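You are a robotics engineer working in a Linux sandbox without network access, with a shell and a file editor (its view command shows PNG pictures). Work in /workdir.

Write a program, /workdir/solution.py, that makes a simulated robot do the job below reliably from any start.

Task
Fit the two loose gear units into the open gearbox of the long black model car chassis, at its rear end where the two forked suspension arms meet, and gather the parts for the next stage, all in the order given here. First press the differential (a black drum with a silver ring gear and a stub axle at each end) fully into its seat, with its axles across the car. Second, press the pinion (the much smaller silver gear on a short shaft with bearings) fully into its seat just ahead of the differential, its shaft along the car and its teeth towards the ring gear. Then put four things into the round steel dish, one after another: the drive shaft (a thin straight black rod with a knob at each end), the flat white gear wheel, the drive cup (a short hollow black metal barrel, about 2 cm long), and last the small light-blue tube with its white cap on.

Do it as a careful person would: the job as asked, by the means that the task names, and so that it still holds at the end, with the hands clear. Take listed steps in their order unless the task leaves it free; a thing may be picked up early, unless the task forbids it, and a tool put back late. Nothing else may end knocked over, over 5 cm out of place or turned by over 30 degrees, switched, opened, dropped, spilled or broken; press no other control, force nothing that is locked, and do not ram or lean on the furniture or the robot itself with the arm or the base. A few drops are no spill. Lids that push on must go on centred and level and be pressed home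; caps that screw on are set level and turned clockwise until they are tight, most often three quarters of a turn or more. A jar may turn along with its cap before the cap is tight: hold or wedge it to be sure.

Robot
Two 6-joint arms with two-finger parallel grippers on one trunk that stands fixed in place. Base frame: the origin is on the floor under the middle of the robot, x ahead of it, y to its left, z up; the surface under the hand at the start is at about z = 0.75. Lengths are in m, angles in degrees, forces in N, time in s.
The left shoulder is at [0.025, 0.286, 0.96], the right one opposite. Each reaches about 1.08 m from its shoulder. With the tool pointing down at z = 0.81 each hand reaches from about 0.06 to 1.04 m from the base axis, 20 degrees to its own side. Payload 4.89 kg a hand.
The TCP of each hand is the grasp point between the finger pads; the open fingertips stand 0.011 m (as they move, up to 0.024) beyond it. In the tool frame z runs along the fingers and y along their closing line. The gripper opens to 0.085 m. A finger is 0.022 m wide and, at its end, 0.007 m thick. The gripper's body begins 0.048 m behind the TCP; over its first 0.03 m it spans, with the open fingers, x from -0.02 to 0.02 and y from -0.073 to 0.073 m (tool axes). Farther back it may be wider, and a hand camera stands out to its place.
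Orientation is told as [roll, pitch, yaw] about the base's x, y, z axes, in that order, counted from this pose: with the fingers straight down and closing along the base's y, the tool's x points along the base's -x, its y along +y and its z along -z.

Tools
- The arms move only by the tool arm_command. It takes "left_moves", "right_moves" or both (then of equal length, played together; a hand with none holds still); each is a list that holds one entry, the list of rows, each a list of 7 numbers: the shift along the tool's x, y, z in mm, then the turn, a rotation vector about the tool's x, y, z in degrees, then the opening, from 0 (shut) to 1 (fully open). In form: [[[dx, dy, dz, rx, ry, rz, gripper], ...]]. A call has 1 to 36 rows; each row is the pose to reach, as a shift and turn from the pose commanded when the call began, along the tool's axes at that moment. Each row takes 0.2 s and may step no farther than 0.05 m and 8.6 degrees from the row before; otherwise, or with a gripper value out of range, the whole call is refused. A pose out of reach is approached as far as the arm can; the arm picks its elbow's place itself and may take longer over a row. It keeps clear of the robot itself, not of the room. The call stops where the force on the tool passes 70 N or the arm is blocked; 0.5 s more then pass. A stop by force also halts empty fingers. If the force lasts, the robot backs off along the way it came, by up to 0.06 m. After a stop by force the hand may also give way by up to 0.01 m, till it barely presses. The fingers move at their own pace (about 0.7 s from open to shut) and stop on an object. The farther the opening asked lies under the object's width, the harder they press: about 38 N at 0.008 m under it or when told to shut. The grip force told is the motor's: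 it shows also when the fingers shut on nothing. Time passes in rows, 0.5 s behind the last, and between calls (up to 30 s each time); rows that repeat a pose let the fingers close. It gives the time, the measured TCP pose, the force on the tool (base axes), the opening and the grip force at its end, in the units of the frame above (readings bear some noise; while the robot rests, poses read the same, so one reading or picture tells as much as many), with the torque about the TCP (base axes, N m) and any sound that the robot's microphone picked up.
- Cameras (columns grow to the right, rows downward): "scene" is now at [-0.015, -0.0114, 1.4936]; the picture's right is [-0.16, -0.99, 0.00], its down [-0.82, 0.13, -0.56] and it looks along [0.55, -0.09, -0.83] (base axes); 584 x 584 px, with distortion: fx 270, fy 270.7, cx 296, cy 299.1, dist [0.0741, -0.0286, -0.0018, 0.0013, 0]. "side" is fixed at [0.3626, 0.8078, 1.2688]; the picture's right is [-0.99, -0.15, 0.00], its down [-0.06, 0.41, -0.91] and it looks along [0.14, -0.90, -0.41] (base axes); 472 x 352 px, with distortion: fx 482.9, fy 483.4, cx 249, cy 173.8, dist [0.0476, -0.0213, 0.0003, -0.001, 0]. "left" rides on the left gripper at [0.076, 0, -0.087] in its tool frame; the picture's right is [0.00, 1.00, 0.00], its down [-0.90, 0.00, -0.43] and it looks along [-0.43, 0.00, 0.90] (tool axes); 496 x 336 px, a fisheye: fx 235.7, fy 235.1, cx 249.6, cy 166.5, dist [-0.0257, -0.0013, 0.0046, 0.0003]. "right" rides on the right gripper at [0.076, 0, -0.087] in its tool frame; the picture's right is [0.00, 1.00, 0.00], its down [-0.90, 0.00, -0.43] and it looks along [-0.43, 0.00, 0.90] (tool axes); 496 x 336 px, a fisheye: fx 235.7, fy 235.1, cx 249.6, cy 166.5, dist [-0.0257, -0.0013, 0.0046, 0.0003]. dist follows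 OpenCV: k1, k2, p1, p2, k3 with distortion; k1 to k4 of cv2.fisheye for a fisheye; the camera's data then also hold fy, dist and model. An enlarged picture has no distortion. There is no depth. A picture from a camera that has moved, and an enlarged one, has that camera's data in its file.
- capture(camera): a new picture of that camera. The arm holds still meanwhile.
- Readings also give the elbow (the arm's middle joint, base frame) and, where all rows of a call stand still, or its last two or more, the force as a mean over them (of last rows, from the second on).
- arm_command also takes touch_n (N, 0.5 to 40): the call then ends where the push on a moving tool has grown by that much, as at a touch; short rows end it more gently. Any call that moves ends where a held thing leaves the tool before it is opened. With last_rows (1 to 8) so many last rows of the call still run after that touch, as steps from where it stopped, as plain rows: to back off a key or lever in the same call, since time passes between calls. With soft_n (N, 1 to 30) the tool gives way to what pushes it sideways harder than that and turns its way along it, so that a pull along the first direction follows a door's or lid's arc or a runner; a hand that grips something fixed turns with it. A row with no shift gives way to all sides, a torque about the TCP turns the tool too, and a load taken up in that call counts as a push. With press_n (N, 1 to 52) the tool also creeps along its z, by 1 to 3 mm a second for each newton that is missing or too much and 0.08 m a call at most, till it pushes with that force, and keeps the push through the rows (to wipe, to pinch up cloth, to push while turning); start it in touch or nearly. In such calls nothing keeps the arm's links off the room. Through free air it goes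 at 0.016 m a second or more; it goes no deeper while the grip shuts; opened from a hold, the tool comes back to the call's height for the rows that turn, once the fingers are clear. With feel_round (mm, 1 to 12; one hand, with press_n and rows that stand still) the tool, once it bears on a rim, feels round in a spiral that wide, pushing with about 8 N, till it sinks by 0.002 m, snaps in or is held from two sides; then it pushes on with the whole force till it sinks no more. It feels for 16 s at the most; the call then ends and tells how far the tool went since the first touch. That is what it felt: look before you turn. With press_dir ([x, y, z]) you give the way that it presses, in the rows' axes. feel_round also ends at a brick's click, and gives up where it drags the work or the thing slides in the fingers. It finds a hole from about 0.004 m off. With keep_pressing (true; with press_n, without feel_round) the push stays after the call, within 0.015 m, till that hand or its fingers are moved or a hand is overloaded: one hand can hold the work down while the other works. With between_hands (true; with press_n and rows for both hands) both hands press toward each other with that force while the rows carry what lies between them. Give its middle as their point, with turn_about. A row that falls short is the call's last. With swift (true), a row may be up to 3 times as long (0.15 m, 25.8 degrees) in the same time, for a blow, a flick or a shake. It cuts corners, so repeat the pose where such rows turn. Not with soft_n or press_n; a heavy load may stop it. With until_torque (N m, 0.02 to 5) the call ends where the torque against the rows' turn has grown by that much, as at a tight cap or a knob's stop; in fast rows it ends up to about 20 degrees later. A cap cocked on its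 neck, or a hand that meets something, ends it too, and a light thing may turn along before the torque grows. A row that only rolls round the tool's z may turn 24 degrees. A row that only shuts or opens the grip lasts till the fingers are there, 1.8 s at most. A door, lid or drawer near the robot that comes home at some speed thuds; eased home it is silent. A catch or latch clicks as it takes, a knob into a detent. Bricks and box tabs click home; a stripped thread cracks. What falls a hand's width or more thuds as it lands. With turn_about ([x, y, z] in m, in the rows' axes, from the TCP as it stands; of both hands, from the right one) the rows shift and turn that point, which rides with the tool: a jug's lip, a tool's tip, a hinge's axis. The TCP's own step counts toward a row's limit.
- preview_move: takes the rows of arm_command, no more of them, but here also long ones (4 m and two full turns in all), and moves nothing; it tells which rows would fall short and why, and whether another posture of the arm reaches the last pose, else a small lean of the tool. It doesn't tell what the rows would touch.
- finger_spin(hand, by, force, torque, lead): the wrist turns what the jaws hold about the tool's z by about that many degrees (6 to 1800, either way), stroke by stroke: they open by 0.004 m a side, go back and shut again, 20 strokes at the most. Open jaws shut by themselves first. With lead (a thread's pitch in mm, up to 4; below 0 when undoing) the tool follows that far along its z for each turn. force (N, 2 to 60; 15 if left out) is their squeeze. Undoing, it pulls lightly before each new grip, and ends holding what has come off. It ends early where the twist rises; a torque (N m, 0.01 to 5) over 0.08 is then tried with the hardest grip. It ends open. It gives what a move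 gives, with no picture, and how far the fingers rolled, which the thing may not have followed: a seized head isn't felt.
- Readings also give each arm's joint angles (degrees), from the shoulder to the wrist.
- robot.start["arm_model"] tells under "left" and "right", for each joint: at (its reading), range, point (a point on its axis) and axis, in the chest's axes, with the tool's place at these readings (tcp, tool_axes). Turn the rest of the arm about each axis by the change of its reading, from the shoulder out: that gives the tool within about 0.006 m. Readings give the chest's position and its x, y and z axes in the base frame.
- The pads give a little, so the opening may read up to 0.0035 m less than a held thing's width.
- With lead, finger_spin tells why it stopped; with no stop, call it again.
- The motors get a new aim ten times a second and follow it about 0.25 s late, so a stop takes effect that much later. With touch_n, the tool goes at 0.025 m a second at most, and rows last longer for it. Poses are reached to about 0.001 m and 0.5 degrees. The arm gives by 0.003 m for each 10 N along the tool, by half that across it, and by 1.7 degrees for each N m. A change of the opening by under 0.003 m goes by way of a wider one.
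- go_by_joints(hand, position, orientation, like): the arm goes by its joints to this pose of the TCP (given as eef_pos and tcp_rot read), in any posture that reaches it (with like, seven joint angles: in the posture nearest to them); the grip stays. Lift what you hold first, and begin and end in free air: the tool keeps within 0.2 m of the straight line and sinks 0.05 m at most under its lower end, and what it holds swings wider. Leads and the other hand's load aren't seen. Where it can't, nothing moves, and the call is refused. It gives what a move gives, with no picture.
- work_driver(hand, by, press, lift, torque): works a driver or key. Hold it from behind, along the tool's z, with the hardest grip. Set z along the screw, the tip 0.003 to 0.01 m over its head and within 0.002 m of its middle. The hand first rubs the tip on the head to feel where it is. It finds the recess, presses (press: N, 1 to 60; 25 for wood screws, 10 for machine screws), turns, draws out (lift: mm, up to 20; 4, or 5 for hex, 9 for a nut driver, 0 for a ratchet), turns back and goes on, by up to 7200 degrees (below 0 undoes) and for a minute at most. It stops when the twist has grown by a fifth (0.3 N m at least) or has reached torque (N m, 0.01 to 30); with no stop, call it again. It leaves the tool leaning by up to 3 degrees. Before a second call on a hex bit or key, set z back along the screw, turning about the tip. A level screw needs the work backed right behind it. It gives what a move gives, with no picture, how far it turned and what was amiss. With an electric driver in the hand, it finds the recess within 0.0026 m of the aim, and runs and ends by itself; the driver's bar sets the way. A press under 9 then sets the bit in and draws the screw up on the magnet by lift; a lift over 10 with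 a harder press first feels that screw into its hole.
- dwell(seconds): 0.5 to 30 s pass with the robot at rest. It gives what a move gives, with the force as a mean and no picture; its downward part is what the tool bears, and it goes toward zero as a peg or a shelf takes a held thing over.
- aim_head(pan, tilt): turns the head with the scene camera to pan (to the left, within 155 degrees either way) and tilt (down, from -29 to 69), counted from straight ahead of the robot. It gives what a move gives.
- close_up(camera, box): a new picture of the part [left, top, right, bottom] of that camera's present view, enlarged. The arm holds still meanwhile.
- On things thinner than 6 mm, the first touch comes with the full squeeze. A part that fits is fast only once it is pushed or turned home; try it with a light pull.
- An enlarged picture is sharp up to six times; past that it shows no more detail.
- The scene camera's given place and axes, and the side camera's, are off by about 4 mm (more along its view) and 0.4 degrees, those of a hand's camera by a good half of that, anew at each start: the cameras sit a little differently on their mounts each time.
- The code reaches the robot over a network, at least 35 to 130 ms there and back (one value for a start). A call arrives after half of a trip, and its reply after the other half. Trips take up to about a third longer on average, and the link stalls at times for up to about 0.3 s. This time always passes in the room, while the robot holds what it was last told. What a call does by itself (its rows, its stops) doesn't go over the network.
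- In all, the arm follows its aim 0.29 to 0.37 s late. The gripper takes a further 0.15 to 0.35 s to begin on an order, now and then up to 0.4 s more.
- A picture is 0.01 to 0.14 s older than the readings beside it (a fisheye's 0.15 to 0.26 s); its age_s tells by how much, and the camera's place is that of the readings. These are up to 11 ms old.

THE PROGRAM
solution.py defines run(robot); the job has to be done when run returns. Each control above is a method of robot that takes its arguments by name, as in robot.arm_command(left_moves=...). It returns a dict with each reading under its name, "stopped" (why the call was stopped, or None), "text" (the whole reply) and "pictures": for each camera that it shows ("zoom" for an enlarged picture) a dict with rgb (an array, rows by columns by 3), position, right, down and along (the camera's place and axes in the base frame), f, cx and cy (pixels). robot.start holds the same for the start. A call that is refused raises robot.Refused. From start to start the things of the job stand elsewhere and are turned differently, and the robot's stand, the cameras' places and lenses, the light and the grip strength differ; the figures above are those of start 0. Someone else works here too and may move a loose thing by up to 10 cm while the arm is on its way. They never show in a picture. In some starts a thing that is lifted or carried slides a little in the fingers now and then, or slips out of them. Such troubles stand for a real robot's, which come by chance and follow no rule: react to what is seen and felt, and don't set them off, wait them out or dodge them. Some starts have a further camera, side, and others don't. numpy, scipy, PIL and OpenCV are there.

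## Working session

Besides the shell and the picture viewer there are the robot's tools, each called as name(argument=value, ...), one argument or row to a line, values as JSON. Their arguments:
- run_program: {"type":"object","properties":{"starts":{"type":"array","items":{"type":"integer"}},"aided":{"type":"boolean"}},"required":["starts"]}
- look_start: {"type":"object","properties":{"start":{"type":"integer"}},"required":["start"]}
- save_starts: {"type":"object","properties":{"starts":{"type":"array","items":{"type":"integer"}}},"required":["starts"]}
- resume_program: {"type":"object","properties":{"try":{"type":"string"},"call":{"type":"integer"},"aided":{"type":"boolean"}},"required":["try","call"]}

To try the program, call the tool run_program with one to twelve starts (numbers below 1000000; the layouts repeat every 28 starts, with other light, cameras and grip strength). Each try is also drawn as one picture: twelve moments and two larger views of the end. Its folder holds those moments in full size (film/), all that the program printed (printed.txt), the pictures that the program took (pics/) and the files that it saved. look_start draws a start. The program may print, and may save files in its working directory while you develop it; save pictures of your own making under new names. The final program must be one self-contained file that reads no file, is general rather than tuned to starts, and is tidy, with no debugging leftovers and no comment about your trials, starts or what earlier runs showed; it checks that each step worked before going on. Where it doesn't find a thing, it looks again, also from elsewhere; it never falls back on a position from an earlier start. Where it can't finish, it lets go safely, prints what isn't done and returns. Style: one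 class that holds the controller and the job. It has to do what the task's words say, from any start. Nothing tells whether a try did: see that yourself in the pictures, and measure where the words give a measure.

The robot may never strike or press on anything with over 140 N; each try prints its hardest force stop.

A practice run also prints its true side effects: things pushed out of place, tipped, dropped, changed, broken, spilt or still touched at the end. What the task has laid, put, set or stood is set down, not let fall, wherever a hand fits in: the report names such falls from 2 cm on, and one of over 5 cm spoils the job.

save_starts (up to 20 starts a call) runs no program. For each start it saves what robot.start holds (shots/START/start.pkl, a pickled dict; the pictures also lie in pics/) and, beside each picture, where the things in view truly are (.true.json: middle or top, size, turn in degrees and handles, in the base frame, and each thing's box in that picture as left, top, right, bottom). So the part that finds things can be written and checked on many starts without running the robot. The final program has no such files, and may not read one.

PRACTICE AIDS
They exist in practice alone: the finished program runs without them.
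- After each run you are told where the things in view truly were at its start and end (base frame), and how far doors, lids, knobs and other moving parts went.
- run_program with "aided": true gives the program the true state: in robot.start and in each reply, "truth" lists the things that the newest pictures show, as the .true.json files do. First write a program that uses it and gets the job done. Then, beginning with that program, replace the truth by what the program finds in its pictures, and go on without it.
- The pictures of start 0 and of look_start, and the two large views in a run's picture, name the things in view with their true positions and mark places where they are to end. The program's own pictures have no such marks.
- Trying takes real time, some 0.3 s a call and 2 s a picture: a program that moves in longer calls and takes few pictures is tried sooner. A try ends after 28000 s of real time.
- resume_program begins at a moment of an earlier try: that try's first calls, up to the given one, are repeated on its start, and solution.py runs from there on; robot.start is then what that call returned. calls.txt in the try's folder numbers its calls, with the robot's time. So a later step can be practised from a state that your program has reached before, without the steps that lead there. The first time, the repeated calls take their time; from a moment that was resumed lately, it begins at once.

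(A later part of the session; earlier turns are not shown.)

run_program(
  starts=[424,425,426,427,428,429,430,431,432,433,444,447],
)

```text
start 424: the program ran to its end; ended at 431 s after 216 calls; force stops 0; side effects: none; picture: runs/064_start424/film.png
truly, at the start (base frame, m): model car chassis middle [0.843, -0.171, 0.766], turned -179.0 degrees; drive shaft middle [0.426, -0.194, 0.753], turned -95.0 degrees; steel parts dish middle [0.412, 0.085, 0.76], turned -140.0 degrees; spur gear middle [0.367, -0.22, 0.752], turned -103.0 degrees; drive cup middle [0.754, 0.132, 0.756], turned 47.0 degrees; thread lock tube middle [0.679, 0.238, 0.756], turned 39.0 degrees; gearbox cover middle [0.688, -0.182, 0.761], turned 176.0 degrees; model rear wing middle [0.69, -0.4, 0.781], turned -6.0 degrees; crown gear middle [0.567, -0.05, 0.765], turned to -0.0 degrees (shut 0.0, open 360.0); differential middle [0.564, -0.05, 0.764], turned 180.0 degrees; white cap middle [0.66, 0.261, 0.758], turned 39.0 degrees; small screwdriver middle [0.585, 0.314, 0.758], turned 7.0 degrees; 3 mm silver hex key middle [0.562, 0.359, 0.751], turned -10.0 degrees; art brush middle [0.615, 0.43, 0.755], turned 2.0 degrees; right suspension arm middle [0.792, 0.019, 0.779], turned to -0.0 degrees (shut 0.0, open 22.0); cocktail stick middle [0.723, 0.242, 0.751], turned -18.0 degrees
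truly, at the end (base frame, m): model car chassis middle [0.843, -0.171, 0.766], turned -179.0 degrees; drive shaft middle [0.413, 0.076, 0.757], turned 180.0 degrees; steel parts dish middle [0.412, 0.085, 0.76], turned -140.0 degrees; spur gear middle [0.412, 0.108, 0.756], turned -25.0 degrees; drive cup middle [0.413, 0.059, 0.76], turned 0.0 degrees; thread lock tube middle [0.409, 0.087, 0.76], turned -94.0 degrees; parts scale tare button middle [0.529, 0.545, 0.769], slid to -0.0 (shut 0.0, open 0.002); model shock absorber middle [0.516, -0.565, 0.757], turned -90.0 degrees; model shock absorber middle [0.516, -0.6, 0.757], turned -90.0 degrees; hub carrier middle [0.517, -0.512, 0.766], turned -120.0 degrees; shock absorber rod middle [0.542, -0.6, 0.757], slid to -0.0 (shut 0.0, open 0.011); hub carrier middle [0.518, -0.464, 0.766], turned -70.0 degrees; tester knob middle [0.62, -0.545, 0.782], turned to 45.0 degrees (shut 0.0, open 135.0); instruction sheet middle [0.335, 0.7, 0.75], its own corners [[0.223, 0.763, 0.75], [0.238, 0.615, 0.75], [0.447, 0.637, 0.75], [0.432, 0.784, 0.75]], 100% lying open; parts scale middle [0.615, 0.6, 0.759], turned -90.0 degrees; servo tester middle [0.631, -0.545, 0.763], turned -90.0 degrees
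truly, parts that move: crown gear turns from 0 (shut) to 360 (open) degrees: -0 at the start, -2.9 to -0 on the way, -2.9 at the end; right suspension arm turns from 0 (shut) to 22 (open) degrees: -0 at the start, -0 to -0 on the way, -0 at the end; parts scale tare button slides from 0 (shut) to 2 (open) mm: -0 at the start, -0 to -0 on the way, -0 at the end; shock absorber rod slides from 0 (shut) to 11 (open) mm: -0 at the start, -0 to -0 on the way, -0 at the end; tester switch slides from 0 (shut) to 10 (open) mm: 0 at the start, 0 to 0 on the way, 0 at the end; left suspension arm turns from 0 (shut) to 22 (open) degrees: -0 at the start, -0 to -0 on the way, -0 at the end; pinion shaft turns from 0 (shut) to 360 (open) degrees: -0 at the start, -0 to 0.1 on the way, 0.1 at the end; grub screw turns from 0 (shut) to 400 (open) degrees: -0 at the start, -0 to -0 on the way, 0 at the end

start 425: the program ran to its end; ended at 442 s after 219 calls; force stops 0; side effects: none; picture: runs/064_start425/film.png
truly, at the start (base frame, m): model car chassis middle [0.893, -0.221, 0.766], turned -179.0 degrees; drive shaft middle [0.519, -0.268, 0.753], turned -166.0 degrees; steel parts dish middle [0.437, 0.041, 0.76], turned 57.0 degrees; spur gear middle [0.341, -0.242, 0.752], turned 33.0 degrees; drive cup middle [0.804, 0.082, 0.756], turned 47.0 degrees; thread lock tube middle [0.729, 0.188, 0.756], turned 39.0 degrees; small screwdriver middle [0.635, 0.264, 0.758], turned 7.0 degrees; white cap middle [0.71, 0.211, 0.758], turned 39.0 degrees; 3 mm silver hex key middle [0.612, 0.309, 0.751], turned -10.0 degrees; model rear wing middle [0.74, -0.45, 0.781], turned -6.0 degrees; cocktail stick middle [0.773, 0.192, 0.751], turned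 -18.0 degrees; art brush middle [0.665, 0.38, 0.755], turned 2.0 degrees; nine volt battery middle [0.719, -0.579, 0.778], turned -90.0 degrees; tester knob middle [0.67, -0.595, 0.782], turned to 45.0 degrees (shut 0.0, open 135.0); 2 mm black hex key middle [0.7, 0.025, 0.751], turned -102.0 degrees; pinion shaft middle [0.6, 0.001, 0.756], turned to -0.0 degrees (shut 0.0, open 360.0)
truly, at the end (base frame, m): model car chassis middle [0.893, -0.221, 0.766], turned -179.0 degrees; drive shaft middle [0.435, 0.031, 0.758], turned -178.0 degrees; steel parts dish middle [0.437, 0.041, 0.76], turned 57.0 degrees; spur gear middle [0.437, 0.062, 0.756], turned 114.0 degrees; drive cup middle [0.437, 0.013, 0.76], turned 0.0 degrees; thread lock tube middle [0.438, 0.042, 0.761], turned -94.0 degrees; instruction sheet middle [0.385, 0.65, 0.75], its own corners [[0.273, 0.713, 0.75], [0.288, 0.565, 0.75], [0.497, 0.587, 0.75], [0.482, 0.734, 0.75]], 100% lying open; hub carrier middle [0.567, -0.562, 0.766], turned -120.0 degrees; hub carrier middle [0.568, -0.514, 0.766], turned -70.0 degrees; parts scale tare button middle [0.579, 0.495, 0.769], slid to -0.0 (shut 0.0, open 0.002); model shock absorber middle [0.566, -0.615, 0.757], turned -90.0 degrees; model shock absorber middle [0.566, -0.65, 0.757], turned -90.0 degrees; shock absorber rod middle [0.592, -0.65, 0.757], slid to -0.0 (shut 0.0, open 0.011); tester knob middle [0.67, -0.595, 0.782], turned to 45.0 degrees (shut 0.0, open 135.0); parts scale middle [0.665, 0.55, 0.759], turned -90.0 degrees; servo tester middle [0.681, -0.595, 0.763], turned -90.0 degrees
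truly, parts that move: tester knob turns from 0 (shut) to 135 (open) degrees: 45 at the start, 45 to 45 on the way, 45 at the end; pinion shaft turns from 0 (shut) to 360 (open) degrees: -0 at the start, -0 to -0 on the way, 0 at the end; parts scale tare button slides from 0 (shut) to 2 (open) mm: -0 at the start, -0 to -0 on the way, -0 at the end; shock absorber rod slides from 0 (shut) to 11 (open) mm: -0 at the start, -0 to -0 on the way, -0 at the end; tester switch slides from 0 (shut) to 10 (open) mm: 0 at the start, 0 to 0 on the way, 0 at the end; left suspension arm turns from 0 (shut) to 22 (open) degrees: -0 at the start, -0 to -0 on the way, -0 at the end; right suspension arm turns from 0 (shut) to 22 (open) degrees: -0 at the start, -0 to -0 on the way, -0 at the end; crown gear turns from 0 (shut) to 360 (open) degrees: -0 at the start, -0.2 to 5.1 on the way, 5.1 at the end

start 426: the program ran to its end; ended at 445 s after 218 calls; force stops 0; side effects: none; picture: runs/064_start426/film.png
truly, at the start (base frame, m): model car chassis middle [0.893, -0.221, 0.766], turned -179.0 degrees; drive shaft middle [0.495, -0.163, 0.753], turned -34.0 degrees; steel parts dish middle [0.494, 0.062, 0.76], turned -158.0 degrees; spur gear middle [0.424, -0.192, 0.752], turned 164.0 degrees; drive cup middle [0.804, 0.082, 0.756], turned 47.0 degrees; thread lock tube middle [0.729, 0.188, 0.756], turned 39.0 degrees; small screwdriver middle [0.635, 0.264, 0.758], turned 7.0 degrees; model rear wing middle [0.74, -0.45, 0.781], turned -6.0 degrees; 3 mm silver hex key middle [0.612, 0.309, 0.751], turned -10.0 degrees; white cap middle [0.71, 0.211, 0.758], turned 39.0 degrees; wheel nut middle [0.565, -0.515, 0.78], turned -70.0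 degrees; art brush middle [0.665, 0.38, 0.755], turned 2.0 degrees; hub carrier middle [0.568, -0.514, 0.766], turned -70.0 degrees; gearbox cover middle [0.738, -0.232, 0.761], turned 176.0 degrees; cocktail stick middle [0.773, 0.192, 0.751], turned -18.0 degrees; art brush middle [0.65, 0.408, 0.755], turned -1.0 degrees
truly, at the end (base frame, m): model car chassis middle [0.893, -0.221, 0.766], turned -179.0 degrees; drive shaft middle [0.493, 0.054, 0.757], turned -1.0 degrees; steel parts dish middle [0.494, 0.062, 0.76], turned -158.0 degrees; spur gear middle [0.493, 0.086, 0.756], turned -120.0 degrees; drive cup middle [0.494, 0.038, 0.76], turned 0.0 degrees; thread lock tube middle [0.493, 0.064, 0.76], turned -93.0 degrees; instruction sheet middle [0.385, 0.65, 0.75], its own corners [[0.273, 0.713, 0.75], [0.288, 0.565, 0.75], [0.497, 0.587, 0.75], [0.482, 0.735, 0.75]], 100% lying open; hub carrier middle [0.567, -0.561, 0.766], turned -120.0 degrees; hub carrier middle [0.568, -0.514, 0.766], turned -70.0 degrees; parts scale tare button middle [0.579, 0.495, 0.769], slid to -0.0 (shut 0.0, open 0.002); model shock absorber middle [0.567, -0.615, 0.757], turned -90.0 degrees; model shock absorber middle [0.567, -0.65, 0.757], turned -90.0 degrees; shock absorber rod middle [0.592, -0.615, 0.757], slid to -0.0 (shut 0.0, open 0.011); tester knob middle [0.67, -0.595, 0.782], turned to 45.0 degrees (shut 0.0, open 135.0); parts scale middle [0.665, 0.55, 0.759], turned -90.0 degrees; servo tester middle [0.681, -0.595, 0.763], turned -90.0 degrees
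truly, parts that move: parts scale tare button slides from 0 (shut) to 2 (open) mm: -0 at the start, -0 to -0 on the way, -0 at the end; tester switch slides from 0 (shut) to 10 (open) mm: 0 at the start, 0 to 0 on the way, 0 at the end; tester knob turns from 0 (shut) to 135 (open) degrees: 45 at the start, 45 to 45 on the way, 45 at the end; shock absorber rod slides from 0 (shut) to 11 (open) mm: -0 at the start, -0 to -0 on the way, -0 at the end; right suspension arm turns from 0 (shut) to 22 (open) degrees: -0 at the start, -0 to -0 on the way, -0 at the end; left suspension arm turns from 0 (shut) to 22 (open) degrees: -0 at the start, -0 to -0 on the way, -0 at the end; crown gear turns from 0 (shut) to 360 (open) degrees: -0 at the start, -0 to 3.6 on the way, 3.6 at the end; pinion shaft turns from 0 (shut) to 360 (open) degrees: -0 at the start, -0 to -0 on the way, -0 at the end

start 427: the program ran to its end; ended at 444 s after 215 calls; force stops 0; side effects: none; picture: runs/064_start427/film.png
truly, at the start (base frame, m): model car chassis middle [0.843, -0.171, 0.766], turned -179.0 degrees; drive shaft middle [0.387, -0.112, 0.753], turned -24.0 degrees; steel parts dish middle [0.453, -0.011, 0.76], turned 72.0 degrees; spur gear middle [0.36, -0.231, 0.752], turned 116.0 degrees; drive cup middle [0.754, 0.132, 0.756], turned 47.0 degrees; thread lock tube middle [0.679, 0.238, 0.756], turned 39.0 degrees; crown gear middle [0.567, -0.05, 0.765], turned to -0.0 degrees (shut 0.0, open 360.0); gearbox cover middle [0.688, -0.182, 0.761], turned 176.0 degrees; steel washer middle [0.448, -0.037, 0.755], turned 112.0 degrees; small screwdriver middle [0.585, 0.314, 0.758], turned 7.0 degrees; steel washer middle [0.429, -0.027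, 0.755], turned 72.0 degrees; 3 mm silver hex key middle [0.562, 0.359, 0.751], turned -10.0 degrees; white cap middle [0.66, 0.261, 0.758], turned 39.0 degrees; pinion in its bearings middle [0.55, 0.05, 0.756], turned 180.0 degrees; pinion shaft middle [0.55, 0.051, 0.756], turned to -0.0 degrees (shut 0.0, open 360.0); model rear wing middle [0.69, -0.4, 0.781], turned -6.0 degrees
truly, at the end (base frame, m): model car chassis middle [0.843, -0.171, 0.766], turned -179.0 degrees; drive shaft middle [0.452, -0.02, 0.757], turned 1.0 degrees; steel parts dish middle [0.452, -0.011, 0.76], turned 73.0 degrees; spur gear middle [0.45, 0.015, 0.756], turned -163.0 degrees; drive cup middle [0.449, -0.04, 0.761], turned 0.0 degrees; thread lock tube middle [0.45, -0.007, 0.76], turned -90.0 degrees; parts scale tare button middle [0.529, 0.545, 0.769], slid to -0.0 (shut 0.0, open 0.002); model shock absorber middle [0.516, -0.565, 0.757], turned -90.0 degrees; hub carrier middle [0.517, -0.512, 0.766], turned -120.0 degrees; model shock absorber middle [0.516, -0.6, 0.757], turned -90.0 degrees; shock absorber rod middle [0.542, -0.565, 0.757], slid to -0.0 (shut 0.0, open 0.011); shock absorber rod middle [0.542, -0.6, 0.757], slid to -0.0 (shut 0.0, open 0.011); hub carrier middle [0.518, -0.464, 0.766], turned -70.0 degrees; tester switch middle [0.59, -0.54, 0.78], slid to 0.0 (shut 0.0, open 0.01); instruction sheet middle [0.335, 0.7, 0.75], its own corners [[0.223, 0.763, 0.75], [0.238, 0.615, 0.75], [0.447, 0.637, 0.75], [0.432, 0.784, 0.75]], 100% lying open; tester knob middle [0.62, -0.545, 0.782], turned to 45.0 degrees (shut 0.0, open 135.0)
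truly, parts that move: crown gear turns from 0 (shut) to 360 (open) degrees: -0 at the start, -2.7 to -0 on the way, -2.7 at the end; pinion shaft turns from 0 (shut) to 360 (open) degrees: -0 at the start, -0 to -0 on the way, -0 at the end; parts scale tare button slides from 0 (shut) to 2 (open) mm: -0 at the start, -0 to -0 on the way, -0 at the end; shock absorber rod slides from 0 (shut) to 11 (open) mm: -0 at the start, -0 to -0 on the way, -0 at the end; tester switch slides from 0 (shut) to 10 (open) mm: 0 at the start, 0 to 0 on the way, 0 at the end; tester knob turns from 0 (shut) to 135 (open) degrees: 45 at the start, 45 to 45 on the way, 45 at the end; left suspension arm turns from 0 (shut) to 22 (open) degrees: -0 at the start, -0 to -0 on the way, -0 at the end; right suspension arm turns from 0 (shut) to 22 (open) degrees: -0 at the start, -0 to -0 on the way, -0 at the end

start 428: the program ran to its end; ended at 415 s after 208 calls; force stops 1, the hardest at 70 N; side effects: none; picture: runs/064_start428/film.png
truly, at the start (base frame, m): model car chassis middle [0.843, -0.271, 0.766], turned -179.0 degrees; drive shaft middle [0.419, -0.193, 0.753], turned 128.0 degrees; steel parts dish middle [0.451, -0.01, 0.76], turned -23.0 degrees; spur gear middle [0.261, -0.242, 0.752], turned -12.0 degrees; drive cup middle [0.754, 0.032, 0.756], turned 47.0 degrees; thread lock tube middle [0.679, 0.138, 0.756], turned 39.0 degrees; crown gear middle [0.567, -0.15, 0.765], turned to -0.0 degrees (shut 0.0, open 360.0); small screwdriver middle [0.585, 0.214, 0.758], turned 7.0 degrees; white cap middle [0.66, 0.161, 0.758], turned 39.0 degrees; steel washer middle [0.438, 0.015, 0.755], turned -23.0 degrees; gearbox cover middle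 [0.688, -0.282, 0.761], turned 176.0 degrees; pinion shaft middle [0.55, -0.049, 0.756], turned to -0.0 degrees (shut 0.0, open 360.0); 3 mm silver hex key middle [0.562, 0.259, 0.751], turned -10.0 degrees; 2 mm black hex key middle [0.65, -0.025, 0.751], turned -102.0 degrees; steel washer middle [0.426, -0.003, 0.755], turned 17.0 degrees; art brush middle [0.615, 0.33, 0.755], turned 2.0 degrees
truly, at the end (base frame, m): model car chassis middle [0.843, -0.271, 0.766], turned -179.0 degrees; drive shaft middle [0.45, -0.021, 0.757], turned -180.0 degrees; steel parts dish middle [0.451, -0.01, 0.76], turned -23.0 degrees; spur gear middle [0.45, 0.016, 0.757], turned 60.0 degrees; drive cup middle [0.45, -0.037, 0.76], turned 0.0 degrees; thread lock tube middle [0.45, -0.005, 0.76], turned -92.0 degrees; hub carrier middle [0.518, -0.564, 0.766], turned -70.0 degrees; hub carrier middle [0.517, -0.612, 0.766], turned -120.0 degrees; instruction sheet middle [0.335, 0.6, 0.75], its own corners [[0.223, 0.663, 0.75], [0.238, 0.515, 0.75], [0.447, 0.537, 0.75], [0.432, 0.684, 0.75]], 100% lying open; model shock absorber middle [0.516, -0.665, 0.757], turned -90.0 degrees; parts scale tare button middle [0.529, 0.445, 0.769], slid to -0.0 (shut 0.0, open 0.002); tester switch middle [0.59, -0.64, 0.78], slid to 0.0 (shut 0.0, open 0.01); shock absorber rod middle [0.542, -0.665, 0.757], slid to -0.0 (shut 0.0, open 0.011); model shock absorber middle [0.516, -0.7, 0.757], turned -90.0 degrees; shock absorber rod middle [0.542, -0.7, 0.757], slid to -0.0 (shut 0.0, open 0.011); tester knob middle [0.62, -0.645, 0.782], turned to 45.0 degrees (shut 0.0, open 135.0)
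truly, parts that move: crown gear turns from 0 (shut) to 360 (open) degrees: -0 at the start, -0.1 to 3 on the way, 2.9 at the end; pinion shaft turns from 0 (shut) to 360 (open) degrees: -0 at the start, -0 to -0 on the way, 0 at the end; parts scale tare button slides from 0 (shut) to 2 (open) mm: -0 at the start, -0 to -0 on the way, -0 at the end; shock absorber rod slides from 0 (shut) to 11 (open) mm: -0 at the start, -0 to -0 on the way, -0 at the end; tester switch slides from 0 (shut) to 10 (open) mm: 0 at the start, 0 to 0 on the way, 0 at the end; tester knob turns from 0 (shut) to 135 (open) degrees: 45 at the start, 45 to 45 on the way, 45 at the end; right suspension arm turns from 0 (shut) to 22 (open) degrees: -0 at the start, -0 to -0 on the way, -0 at the end; left suspension arm turns from 0 (shut) to 22 (open) degrees: -0 at the start, -0 to -0 on the way, -0 at the end

start 429: the program ran to its end; ended at 433 s after 214 calls; force stops 0; side effects: none; picture: runs/064_start429/film.png
truly, at the start (base frame, m): model car chassis middle [0.893, -0.271, 0.766], turned -179.0 degrees; drive shaft middle [0.494, -0.22, 0.753], turned -174.0 degrees; steel parts dish middle [0.499, -0.025, 0.76], turned -102.0 degrees; spur gear middle [0.42, -0.237, 0.752], turned -84.0 degrees; drive cup middle [0.804, 0.032, 0.756], turned 47.0 degrees; thread lock tube middle [0.729, 0.138, 0.756], turned 39.0 degrees; small screwdriver middle [0.635, 0.214, 0.758], turned 7.0 degrees; 3 mm silver hex key middle [0.612, 0.259, 0.751], turned -10.0 degrees; art brush middle [0.665, 0.33, 0.755], turned 2.0 degrees; 2 mm black hex key middle [0.7, -0.025, 0.751], turned -102.0 degrees; steel washer middle [0.521, -0.007, 0.755], turned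 -102.0 degrees; art brush middle [0.65, 0.358, 0.755], turned -1.0 degrees; pinion shaft middle [0.6, -0.049, 0.756], turned to -0.0 degrees (shut 0.0, open 360.0); pinion in its bearings middle [0.6, -0.05, 0.756], turned -180.0 degrees; steel washer middle [0.501, 0.001, 0.755], turned -62.0 degrees; gearbox cover middle [0.738, -0.282, 0.761], turned 176.0 degrees
truly, at the end (base frame, m): model car chassis middle [0.893, -0.271, 0.766], turned -179.0 degrees; drive shaft middle [0.498, -0.034, 0.757], turned -180.0 degrees; steel parts dish middle [0.499, -0.025, 0.76], turned -102.0 degrees; spur gear middle [0.497, 0.0, 0.758], turned 0.0 degrees; drive cup middle [0.497, -0.049, 0.76], turned 0.0 degrees; thread lock tube middle [0.495, -0.022, 0.76], turned -91.0 degrees; instruction sheet middle [0.385, 0.6, 0.75], its own corners [[0.273, 0.663, 0.75], [0.288, 0.515, 0.75], [0.497, 0.537, 0.75], [0.482, 0.685, 0.75]], 100% lying open; wheel nut middle [0.565, -0.61, 0.78], turned -120.0 degrees; hub carrier middle [0.568, -0.564, 0.766], turned -70.0 degrees; hub carrier middle [0.567, -0.611, 0.766], turned -120.0 degrees; parts scale tare button middle [0.579, 0.445, 0.769], slid to -0.0 (shut 0.0, open 0.002); model shock absorber middle [0.567, -0.665, 0.757], turned -90.0 degrees; shock absorber rod middle [0.592, -0.665, 0.757], slid to -0.0 (shut 0.0, open 0.011); model shock absorber middle [0.567, -0.7, 0.757], turned -90.0 degrees; tester switch middle [0.64, -0.64, 0.78], slid to 0.0 (shut 0.0, open 0.01); shock absorber rod middle [0.592, -0.7, 0.757], slid to -0.0 (shut 0.0, open 0.011)
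truly, parts that move: pinion shaft turns from 0 (shut) to 360 (open) degrees: -0 at the start, -0 to -0 on the way, -0 at the end; parts scale tare button slides from 0 (shut) to 2 (open) mm: -0 at the start, -0 to -0 on the way, -0 at the end; crown gear turns from 0 (shut) to 360 (open) degrees: -0 at the start, -1.2 to -0 on the way, -0.5 at the end; shock absorber rod slides from 0 (shut) to 11 (open) mm: -0 at the start, -0 to -0 on the way, -0 at the end; tester switch slides from 0 (shut) to 10 (open) mm: 0 at the start, 0 to 0 on the way, 0 at the end; right suspension arm turns from 0 (shut) to 22 (open) degrees: -0 at the start, -0 to -0 on the way, -0 at the end; left suspension arm turns from 0 (shut) to 22 (open) degrees: -0 at the start, -0 to -0 on the way, -0 at the end; grub screw turns from 0 (shut) to 400 (open) degrees: -0 at the start, -0 to -0 on the way, 0 at the end

start 430: the program ran to its end; ended at 475 s after 252 calls; force stops 0; side effects: none; picture: runs/064_start430/film.png
truly, at the start (base frame, m): model car chassis middle [0.843, -0.171, 0.766], turned -179.0 degrees; drive shaft middle [0.433, -0.164, 0.753], turned -172.0 degrees; steel parts dish middle [0.444, 0.025, 0.76], turned 40.0 degrees; spur gear middle [0.403, -0.237, 0.752], turned -141.0 degrees; drive cup middle [0.754, 0.132, 0.756], turned 47.0 degrees; thread lock tube middle [0.679, 0.238, 0.756], turned 39.0 degrees; model rear wing middle [0.69, -0.4, 0.781], turned -6.0 degrees; small screwdriver middle [0.585, 0.314, 0.758], turned 7.0 degrees; 3 mm silver hex key middle [0.562, 0.359, 0.751], turned -10.0 degrees; white cap middle [0.66, 0.261, 0.758], turned 39.0 degrees; gearbox cover middle [0.688, -0.182, 0.761], turned 176.0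 degrees; nine volt battery middle [0.669, -0.529, 0.778], turned -90.0 degrees; art brush middle [0.615, 0.43, 0.755], turned 2.0 degrees; wheel nut middle [0.515, -0.465, 0.78], turned -70.0 degrees; tester knob middle [0.62, -0.545, 0.782], turned to 45.0 degrees (shut 0.0, open 135.0); cocktail stick middle [0.723, 0.242, 0.751], turned -18.0 degrees
truly, at the end (base frame, m): model car chassis middle [0.843, -0.171, 0.766], turned -179.0 degrees; drive shaft middle [0.444, 0.015, 0.757], turned 180.0 degrees; steel parts dish middle [0.444, 0.025, 0.76], turned 41.0 degrees; spur gear middle [0.444, 0.048, 0.756], turned -58.0 degrees; drive cup middle [0.444, -0.004, 0.76], turned 0.0 degrees; thread lock tube middle [0.443, 0.026, 0.76], turned -92.0 degrees; parts scale tare button middle [0.529, 0.545, 0.769], slid to -0.0 (shut 0.0, open 0.002); model shock absorber middle [0.516, -0.565, 0.757], turned -90.0 degrees; hub carrier middle [0.517, -0.512, 0.766], turned -120.0 degrees; model shock absorber middle [0.516, -0.6, 0.757], turned -90.0 degrees; shock absorber rod middle [0.542, -0.565, 0.757], slid to -0.0 (shut 0.0, open 0.011); shock absorber rod middle [0.542, -0.6, 0.757], slid to -0.0 (shut 0.0, open 0.011); hub carrier middle [0.518, -0.464, 0.766], turned -70.0 degrees; tester knob middle [0.62, -0.545, 0.782], turned to 45.0 degrees (shut 0.0, open 135.0); instruction sheet middle [0.335, 0.7, 0.75], its own corners [[0.223, 0.763, 0.75], [0.238, 0.615, 0.75], [0.447, 0.637, 0.75], [0.432, 0.784, 0.75]], 100% lying open; parts scale middle [0.615, 0.6, 0.759], turned -90.0 degrees
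truly, parts that move: tester knob turns from 0 (shut) to 135 (open) degrees: 45 at the start, 45 to 45 on the way, 45 at the end; parts scale tare button slides from 0 (shut) to 2 (open) mm: -0 at the start, -0 to -0 on the way, -0 at the end; tester switch slides from 0 (shut) to 10 (open) mm: 0 at the start, 0 to 0 on the way, 0 at the end; shock absorber rod slides from 0 (shut) to 11 (open) mm: -0 at the start, -0 to -0 on the way, -0 at the end; left suspension arm turns from 0 (shut) to 22 (open) degrees: -0 at the start, -0 to -0 on the way, -0 at the end; right suspension arm turns from 0 (shut) to 22 (open) degrees: -0 at the start, -0 to -0 on the way, -0 at the end; crown gear turns from 0 (shut) to 360 (open) degrees: -0 at the start, -3.4 to -0 on the way, -1.2 at the end; pinion shaft turns from 0 (shut) to 360 (open) degrees: -0 at the start, -0 to -0 on the way, -0 at the end

start 431: the program ran to its end; ended at 453 s after 215 calls; force stops 0; side effects: none; picture: runs/064_start431/film.png
truly, at the start (base frame, m): model car chassis middle [0.893, -0.271, 0.766], turned -179.0 degrees; drive shaft middle [0.483, -0.195, 0.753], turned 45.0 degrees; steel parts dish middle [0.507, -0.033, 0.76], turned -70.0 degrees; spur gear middle [0.404, -0.292, 0.752], turned -95.0 degrees; drive cup middle [0.804, 0.032, 0.756], turned 47.0 degrees; thread lock tube middle [0.729, 0.138, 0.756], turned 39.0 degrees; small screwdriver middle [0.635, 0.214, 0.758], turned 7.0 degrees; 3 mm silver hex key middle [0.612, 0.259, 0.751], turned -10.0 degrees; white cap middle [0.71, 0.161, 0.758], turned 39.0 degrees; art brush middle [0.665, 0.33, 0.755], turned 2.0 degrees; gearbox cover middle [0.738, -0.282, 0.761], turned 176.0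 degrees; art brush middle [0.65, 0.358, 0.755], turned -1.0 degrees; cocktail stick middle [0.773, 0.142, 0.751], turned -18.0 degrees; model rear wing middle [0.74, -0.5, 0.781], turned -6.0 degrees; steel washer middle [0.517, -0.006, 0.755], turned -70.0 degrees; crown gear middle [0.617, -0.15, 0.765], turned to -0.0 degrees (shut 0.0, open 360.0)
truly, at the end (base frame, m): model car chassis middle [0.893, -0.271, 0.766], turned -179.0 degrees; drive shaft middle [0.507, -0.042, 0.757], turned 0.0 degrees; steel parts dish middle [0.507, -0.033, 0.76], turned -70.0 degrees; spur gear middle [0.507, -0.01, 0.758], turned -3.0 degrees; drive cup middle [0.505, -0.057, 0.76], turned 0.0 degrees; thread lock tube middle [0.504, -0.032, 0.76], turned -91.0 degrees; instruction sheet middle [0.385, 0.6, 0.75], its own corners [[0.273, 0.663, 0.75], [0.288, 0.515, 0.75], [0.497, 0.537, 0.75], [0.482, 0.684, 0.75]], 100% lying open; hub carrier middle [0.568, -0.564, 0.766], turned -70.0 degrees; hub carrier middle [0.567, -0.612, 0.766], turned -120.0 degrees; parts scale tare button middle [0.579, 0.445, 0.769], slid to -0.0 (shut 0.0, open 0.002); model shock absorber middle [0.566, -0.665, 0.757], turned -90.0 degrees; model shock absorber middle [0.566, -0.7, 0.757], turned -90.0 degrees; tester knob middle [0.67, -0.645, 0.782], turned to 45.0 degrees (shut 0.0, open 135.0); parts scale middle [0.665, 0.5, 0.759], turned -90.0 degrees; servo tester middle [0.681, -0.645, 0.763], turned -90.0 degrees; nine volt battery middle [0.719, -0.629, 0.778], turned -90.0 degrees
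truly, parts that move: crown gear turns from 0 (shut) to 360 (open) degrees: -0 at the start, -0 to 13.2 on the way, 13.2 at the end; parts scale tare button slides from 0 (shut) to 2 (open) mm: -0 at the start, -0 to -0 on the way, -0 at the end; shock absorber rod slides from 0 (shut) to 11 (open) mm: -0 at the start, -0 to -0 on the way, -0 at the end; tester switch slides from 0 (shut) to 10 (open) mm: 0 at the start, 0 to 0 on the way, 0 at the end; right suspension arm turns from 0 (shut) to 22 (open) degrees: -0 at the start, -0 to -0 on the way, -0 at the end; left suspension arm turns from 0 (shut) to 22 (open) degrees: -0 at the start, -0 to -0 on the way, -0 at the end; pinion shaft turns from 0 (shut) to 360 (open) degrees: -0 at the start, -0 to -0 on the way, 0 at the end; grub screw turns from 0 (shut) to 400 (open) degrees: -0 at the start, -0 to -0 on the way, 0 at the end

start 432: the program ran to its end; ended at 439 s after 214 calls; force stops 0; side effects: none; picture: runs/064_start432/film.png
truly, at the start (base frame, m): model car chassis middle [0.893, -0.221, 0.766], turned -179.0 degrees; drive shaft middle [0.468, -0.26, 0.753], turned 68.0 degrees; steel parts dish middle [0.429, 0.04, 0.76], turned -88.0 degrees; spur gear middle [0.38, -0.209, 0.752], turned -83.0 degrees; drive cup middle [0.804, 0.082, 0.756], turned 47.0 degrees; thread lock tube middle [0.729, 0.188, 0.756], turned 39.0 degrees; small screwdriver middle [0.635, 0.264, 0.758], turned 7.0 degrees; white cap middle [0.71, 0.211, 0.758], turned 39.0 degrees; 3 mm silver hex key middle [0.612, 0.309, 0.751], turned -10.0 degrees; 2 mm black hex key middle [0.7, 0.025, 0.751], turned -102.0 degrees; art brush middle [0.665, 0.38, 0.755], turned 2.0 degrees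; pinion shaft middle [0.6, 0.001, 0.756], turned to -0.0 degrees (shut 0.0, open 360.0); pinion in its bearings middle [0.6, 0.0, 0.756], turned 180.0 degrees; art brush middle [0.65, 0.408, 0.755], turned -1.0 degrees; steel washer middle [0.446, 0.063, 0.755], turned -88.0 degrees; steel washer middle [0.425, 0.066, 0.755], turned -48.0 degrees
truly, at the end (base frame, m): model car chassis middle [0.893, -0.221, 0.766], turned -179.0 degrees; drive shaft middle [0.43, 0.031, 0.757], turned 0.0 degrees; steel parts dish middle [0.429, 0.04, 0.76], turned -88.0 degrees; spur gear middle [0.429, 0.064, 0.757], turned -6.0 degrees; drive cup middle [0.429, 0.011, 0.76], turned 0.0 degrees; thread lock tube middle [0.427, 0.042, 0.76], turned -91.0 degrees; instruction sheet middle [0.385, 0.65, 0.75], its own corners [[0.273, 0.713, 0.75], [0.288, 0.565, 0.75], [0.497, 0.587, 0.75], [0.482, 0.734, 0.75]], 100% lying open; hub carrier middle [0.567, -0.562, 0.766], turned -120.0 degrees; hub carrier middle [0.568, -0.514, 0.766], turned -70.0 degrees; parts scale tare button middle [0.579, 0.495, 0.769], slid to -0.0 (shut 0.0, open 0.002); model shock absorber middle [0.566, -0.615, 0.757], turned -90.0 degrees; model shock absorber middle [0.566, -0.65, 0.757], turned -90.0 degrees; shock absorber rod middle [0.592, -0.615, 0.757], slid to -0.0 (shut 0.0, open 0.011); shock absorber rod middle [0.592, -0.65, 0.757], slid to -0.0 (shut 0.0, open 0.011); tester switch middle [0.64, -0.59, 0.78], slid to 0.0 (shut 0.0, open 0.01); tester knob middle [0.67, -0.595, 0.782], turned to 45.0 degrees (shut 0.0, open 135.0)
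truly, parts that move: pinion shaft turns from 0 (shut) to 360 (open) degrees: -0 at the start, -0 to -0 on the way, -0 at the end; parts scale tare button slides from 0 (shut) to 2 (open) mm: -0 at the start, -0 to -0 on the way, -0 at the end; crown gear turns from 0 (shut) to 360 (open) degrees: -0 at the start, -0 to 3.3 on the way, 3.2 at the end; shock absorber rod slides from 0 (shut) to 11 (open) mm: -0 at the start, -0 to -0 on the way, -0 at the end; tester switch slides from 0 (shut) to 10 (open) mm: 0 at the start, 0 to 0 on the way, 0 at the end; tester knob turns from 0 (shut) to 135 (open) degrees: 45 at the start, 45 to 45 on the way, 45 at the end; right suspension arm turns from 0 (shut) to 22 (open) degrees: -0 at the start, -0 to -0 on the way, -0 at the end; left suspension arm turns from 0 (shut) to 22 (open) degrees: -0 at the start, -0 to -0 on the way, -0 at the end

start 433: the program ran to its end; ended at 449 s after 229 calls; force stops 0; side effects: none; picture: runs/064_start433/film.png
truly, at the start (base frame, m): model car chassis middle [0.843, -0.171, 0.766], turned -179.0 degrees; drive shaft middle [0.452, -0.233, 0.753], turned -59.0 degrees; steel parts dish middle [0.411, 0.002, 0.76], turned 46.0 degrees; spur gear middle [0.283, -0.225, 0.752], turned -130.0 degrees; drive cup middle [0.754, 0.132, 0.756], turned 47.0 degrees; thread lock tube middle [0.679, 0.238, 0.756], turned 39.0 degrees; model rear wing middle [0.69, -0.4, 0.781], turned -6.0 degrees; nine volt battery middle [0.669, -0.529, 0.778], turned -90.0 degrees; tester knob middle [0.62, -0.545, 0.782], turned to 45.0 degrees (shut 0.0, open 135.0); servo plug middle [0.67, -0.565, 0.779], turned -90.0 degrees; tester switch middle [0.59, -0.54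, 0.78], slid to 0.0 (shut 0.0, open 0.01); servo tester middle [0.631, -0.545, 0.763], turned -90.0 degrees; wheel nut middle [0.515, -0.465, 0.78], turned -70.0 degrees; gearbox cover middle [0.688, -0.182, 0.761], turned 176.0 degrees; battery charger plug middle [0.987, -0.53, 0.91], turned -90.0 degrees; battery charger middle [0.84, -0.545, 0.762], turned -90.0 degrees
truly, at the end (base frame, m): model car chassis middle [0.843, -0.171, 0.766], turned -179.0 degrees; drive shaft middle [0.409, -0.009, 0.757], turned 1.0 degrees; steel parts dish middle [0.411, 0.002, 0.76], turned 46.0 degrees; spur gear middle [0.411, 0.024, 0.756], turned -54.0 degrees; drive cup middle [0.411, -0.026, 0.76], turned 0.0 degrees; thread lock tube middle [0.41, 0.004, 0.76], turned -94.0 degrees; parts scale tare button middle [0.529, 0.545, 0.769], slid to -0.0 (shut 0.0, open 0.002); model shock absorber middle [0.516, -0.565, 0.757], turned -90.0 degrees; model shock absorber middle [0.516, -0.6, 0.757], turned -90.0 degrees; hub carrier middle [0.517, -0.512, 0.766], turned -120.0 degrees; shock absorber rod middle [0.542, -0.565, 0.757], slid to -0.0 (shut 0.0, open 0.011); shock absorber rod middle [0.542, -0.6, 0.757], slid to -0.0 (shut 0.0, open 0.011); hub carrier middle [0.518, -0.464, 0.766], turned -70.0 degrees; tester switch middle [0.59, -0.54, 0.78], slid to 0.0 (shut 0.0, open 0.01); tester knob middle [0.62, -0.545, 0.782], turned to 45.0 degrees (shut 0.0, open 135.0); instruction sheet middle [0.335, 0.7, 0.75], its own corners [[0.223, 0.763, 0.75], [0.238, 0.615, 0.75], [0.447, 0.637, 0.75], [0.432, 0.784, 0.75]], 100% lying open
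truly, parts that move: tester knob turns from 0 (shut) to 135 (open) degrees: 45 at the start, 45 to 45 on the way, 45 at the end; tester switch slides from 0 (shut) to 10 (open) mm: 0 at the start, 0 to 0 on the way, 0 at the end; parts scale tare button slides from 0 (shut) to 2 (open) mm: -0 at the start, -0 to -0 on the way, -0 at the end; shock absorber rod slides from 0 (shut) to 11 (open) mm: -0 at the start, -0 to -0 on the way, -0 at the end; left suspension arm turns from 0 (shut) to 22 (open) degrees: -0 at the start, -0 to -0 on the way, -0 at the end; right suspension arm turns from 0 (shut) to 22 (open) degrees: -0 at the start, -0 to -0 on the way, -0 at the end; crown gear turns from 0 (shut) to 360 (open) degrees: -0 at the start, -1 to 3.8 on the way, -0.5 at the end; pinion shaft turns from 0 (shut) to 360 (open) degrees: -0 at the start, -0 to -0 on the way, 0 at the end

start 444: the program ran to its end; ended at 410 s after 208 calls; force stops 0; side effects: none; picture: runs/064_start444/film.png
truly, at the start (base frame, m): model car chassis middle [0.893, -0.271, 0.766], turned -179.0 degrees; drive shaft middle [0.474, -0.322, 0.753], turned 52.0 degrees; steel parts dish middle [0.452, -0.028, 0.76], turned -168.0 degrees; spur gear middle [0.382, -0.224, 0.752], turned 25.0 degrees; drive cup middle [0.804, 0.032, 0.756], turned 47.0 degrees; thread lock tube middle [0.729, 0.138, 0.756], turned 39.0 degrees; small screwdriver middle [0.635, 0.214, 0.758], turned 7.0 degrees; 3 mm silver hex key middle [0.612, 0.259, 0.751], turned -10.0 degrees; white cap middle [0.71, 0.161, 0.758], turned 39.0 degrees; art brush middle [0.665, 0.33, 0.755], turned 2.0 degrees; cocktail stick middle [0.773, 0.142, 0.751], turned -18.0 degrees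; art brush middle [0.65, 0.358, 0.755], turned -1.0 degrees; gearbox cover middle [0.738, -0.282, 0.761], turned 176.0 degrees; model rear wing middle [0.74, -0.5, 0.781], turned -6.0 degrees; crown gear middle [0.617, -0.15, 0.765], turned to -0.0 degrees (shut 0.0, open 360.0); hub carrier middle [0.568, -0.564, 0.766], turned -70.0 degrees
truly, at the end (base frame, m): model car chassis middle [0.893, -0.271, 0.766], turned -179.0 degrees; drive shaft middle [0.452, -0.036, 0.758], turned 0.0 degrees; steel parts dish middle [0.452, -0.028, 0.76], turned -168.0 degrees; spur gear middle [0.451, -0.004, 0.756], turned 105.0 degrees; drive cup middle [0.452, -0.051, 0.76], turned 0.0 degrees; thread lock tube middle [0.451, -0.026, 0.76], turned -96.0 degrees; instruction sheet middle [0.385, 0.6, 0.75], its own corners [[0.273, 0.663, 0.75], [0.288, 0.515, 0.75], [0.497, 0.537, 0.75], [0.482, 0.684, 0.75]], 100% lying open; hub carrier middle [0.568, -0.564, 0.766], turned -70.0 degrees; hub carrier middle [0.567, -0.612, 0.766], turned -120.0 degrees; parts scale tare button middle [0.579, 0.445, 0.769], slid to -0.0 (shut 0.0, open 0.002); model shock absorber middle [0.566, -0.665, 0.757], turned -90.0 degrees; model shock absorber middle [0.566, -0.7, 0.757], turned -90.0 degrees; tester knob middle [0.67, -0.645, 0.782], turned to 45.0 degrees (shut 0.0, open 135.0); parts scale middle [0.665, 0.5, 0.759], turned -90.0 degrees; servo tester middle [0.681, -0.645, 0.763], turned -90.0 degrees; nine volt battery middle [0.719, -0.629, 0.778], turned -90.0 degrees
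truly, parts that move: crown gear turns from 0 (shut) to 360 (open) degrees: -0 at the start, -0 to 0.3 on the way, 0.3 at the end; parts scale tare button slides from 0 (shut) to 2 (open) mm: -0 at the start, -0 to -0 on the way, -0 at the end; shock absorber rod slides from 0 (shut) to 11 (open) mm: -0 at the start, -0 to -0 on the way, -0 at the end; tester knob turns from 0 (shut) to 135 (open) degrees: 45 at the start, 45 to 45 on the way, 45 at the end; tester switch slides from 0 (shut) to 10 (open) mm: 0 at the start, 0 to 0 on the way, 0 at the end; right suspension arm turns from 0 (shut) to 22 (open) degrees: -0 at the start, -0 to -0 on the way, -0 at the end; left suspension arm turns from 0 (shut) to 22 (open) degrees: -0 at the start, -0 to -0 on the way, -0 at the end; pinion shaft turns from 0 (shut) to 360 (open) degrees: -0 at the start, -0 to 0.2 on the way, 0.2 at the end

start 447: the program ran to its end; ended at 427 s after 211 calls; force stops 0; side effects: none; picture: runs/064_start447/film.png
truly, at the start (base frame, m): model car chassis middle [0.843, -0.221, 0.766], turned -179.0 degrees; drive shaft middle [0.468, -0.317, 0.753], turned 52.0 degrees; steel parts dish middle [0.443, -0.025, 0.76], turned -76.0 degrees; spur gear middle [0.302, -0.241, 0.752], turned -154.0 degrees; drive cup middle [0.754, 0.082, 0.756], turned 47.0 degrees; thread lock tube middle [0.679, 0.188, 0.756], turned 39.0 degrees; model rear wing middle [0.69, -0.45, 0.781], turned -6.0 degrees; gearbox cover middle [0.688, -0.232, 0.761], turned 176.0 degrees; white cap middle [0.66, 0.211, 0.758], turned 39.0 degrees; cocktail stick middle [0.723, 0.192, 0.751], turned -18.0 degrees; cocktail stick middle [0.785, 0.225, 0.751], turned -59.0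 degrees; small screwdriver middle [0.585, 0.264, 0.758], turned 7.0 degrees; cocktail stick middle [0.8, 0.23, 0.751], turned -50.0 degrees; 3 mm silver hex key middle [0.562, 0.309, 0.751], turned -10.0 degrees; art brush middle [0.615, 0.38, 0.755], turned 2.0 degrees; nine volt battery middle [0.669, -0.579, 0.778], turned -90.0 degrees
truly, at the end (base frame, m): model car chassis middle [0.843, -0.221, 0.766], turned -179.0 degrees; drive shaft middle [0.442, -0.034, 0.757], turned 0.0 degrees; steel parts dish middle [0.443, -0.025, 0.76], turned -76.0 degrees; spur gear middle [0.442, 0.0, 0.758], turned -75.0 degrees; drive cup middle [0.442, -0.049, 0.76], turned 0.0 degrees; thread lock tube middle [0.441, -0.022, 0.76], turned -93.0 degrees; hub carrier middle [0.517, -0.562, 0.766], turned -120.0 degrees; parts scale tare button middle [0.529, 0.495, 0.769], slid to -0.0 (shut 0.0, open 0.002); hub carrier middle [0.518, -0.514, 0.766], turned -70.0 degrees; model shock absorber middle [0.516, -0.615, 0.757], turned -90.0 degrees; shock absorber rod middle [0.542, -0.615, 0.757], slid to -0.0 (shut 0.0, open 0.011); model shock absorber middle [0.516, -0.65, 0.757], turned -90.0 degrees; instruction sheet middle [0.335, 0.65, 0.75], its own corners [[0.223, 0.713, 0.75], [0.238, 0.565, 0.75], [0.447, 0.587, 0.75], [0.432, 0.734, 0.75]], 100% lying open; tester switch middle [0.59, -0.59, 0.78], slid to 0.0 (shut 0.0, open 0.01); shock absorber rod middle [0.542, -0.65, 0.757], slid to -0.0 (shut 0.0, open 0.011); tester knob middle [0.62, -0.595, 0.782], turned to 45.0 degrees (shut 0.0, open 135.0)
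truly, parts that move: parts scale tare button slides from 0 (shut) to 2 (open) mm: -0 at the start, -0 to -0 on the way, -0 at the end; tester knob turns from 0 (shut) to 135 (open) degrees: 45 at the start, 45 to 45 on the way, 45 at the end; tester switch slides from 0 (shut) to 10 (open) mm: 0 at the start, 0 to 0 on the way, 0 at the end; shock absorber rod slides from 0 (shut) to 11 (open) mm: -0 at the start, -0 to -0 on the way, -0 at the end; right suspension arm turns from 0 (shut) to 22 (open) degrees: -0 at the start, -0 to -0 on the way, -0 at the end; left suspension arm turns from 0 (shut) to 22 (open) degrees: -0 at the start, -0 to -0 on the way, -0 at the end; crown gear turns from 0 (shut) to 360 (open) degrees: -0 at the start, -0 to 0.6 on the way, 0.5 at the end; pinion shaft turns from 0 (shut) to 360 (open) degrees: -0 at the start, -0 to -0 on the way, -0 at the end
```

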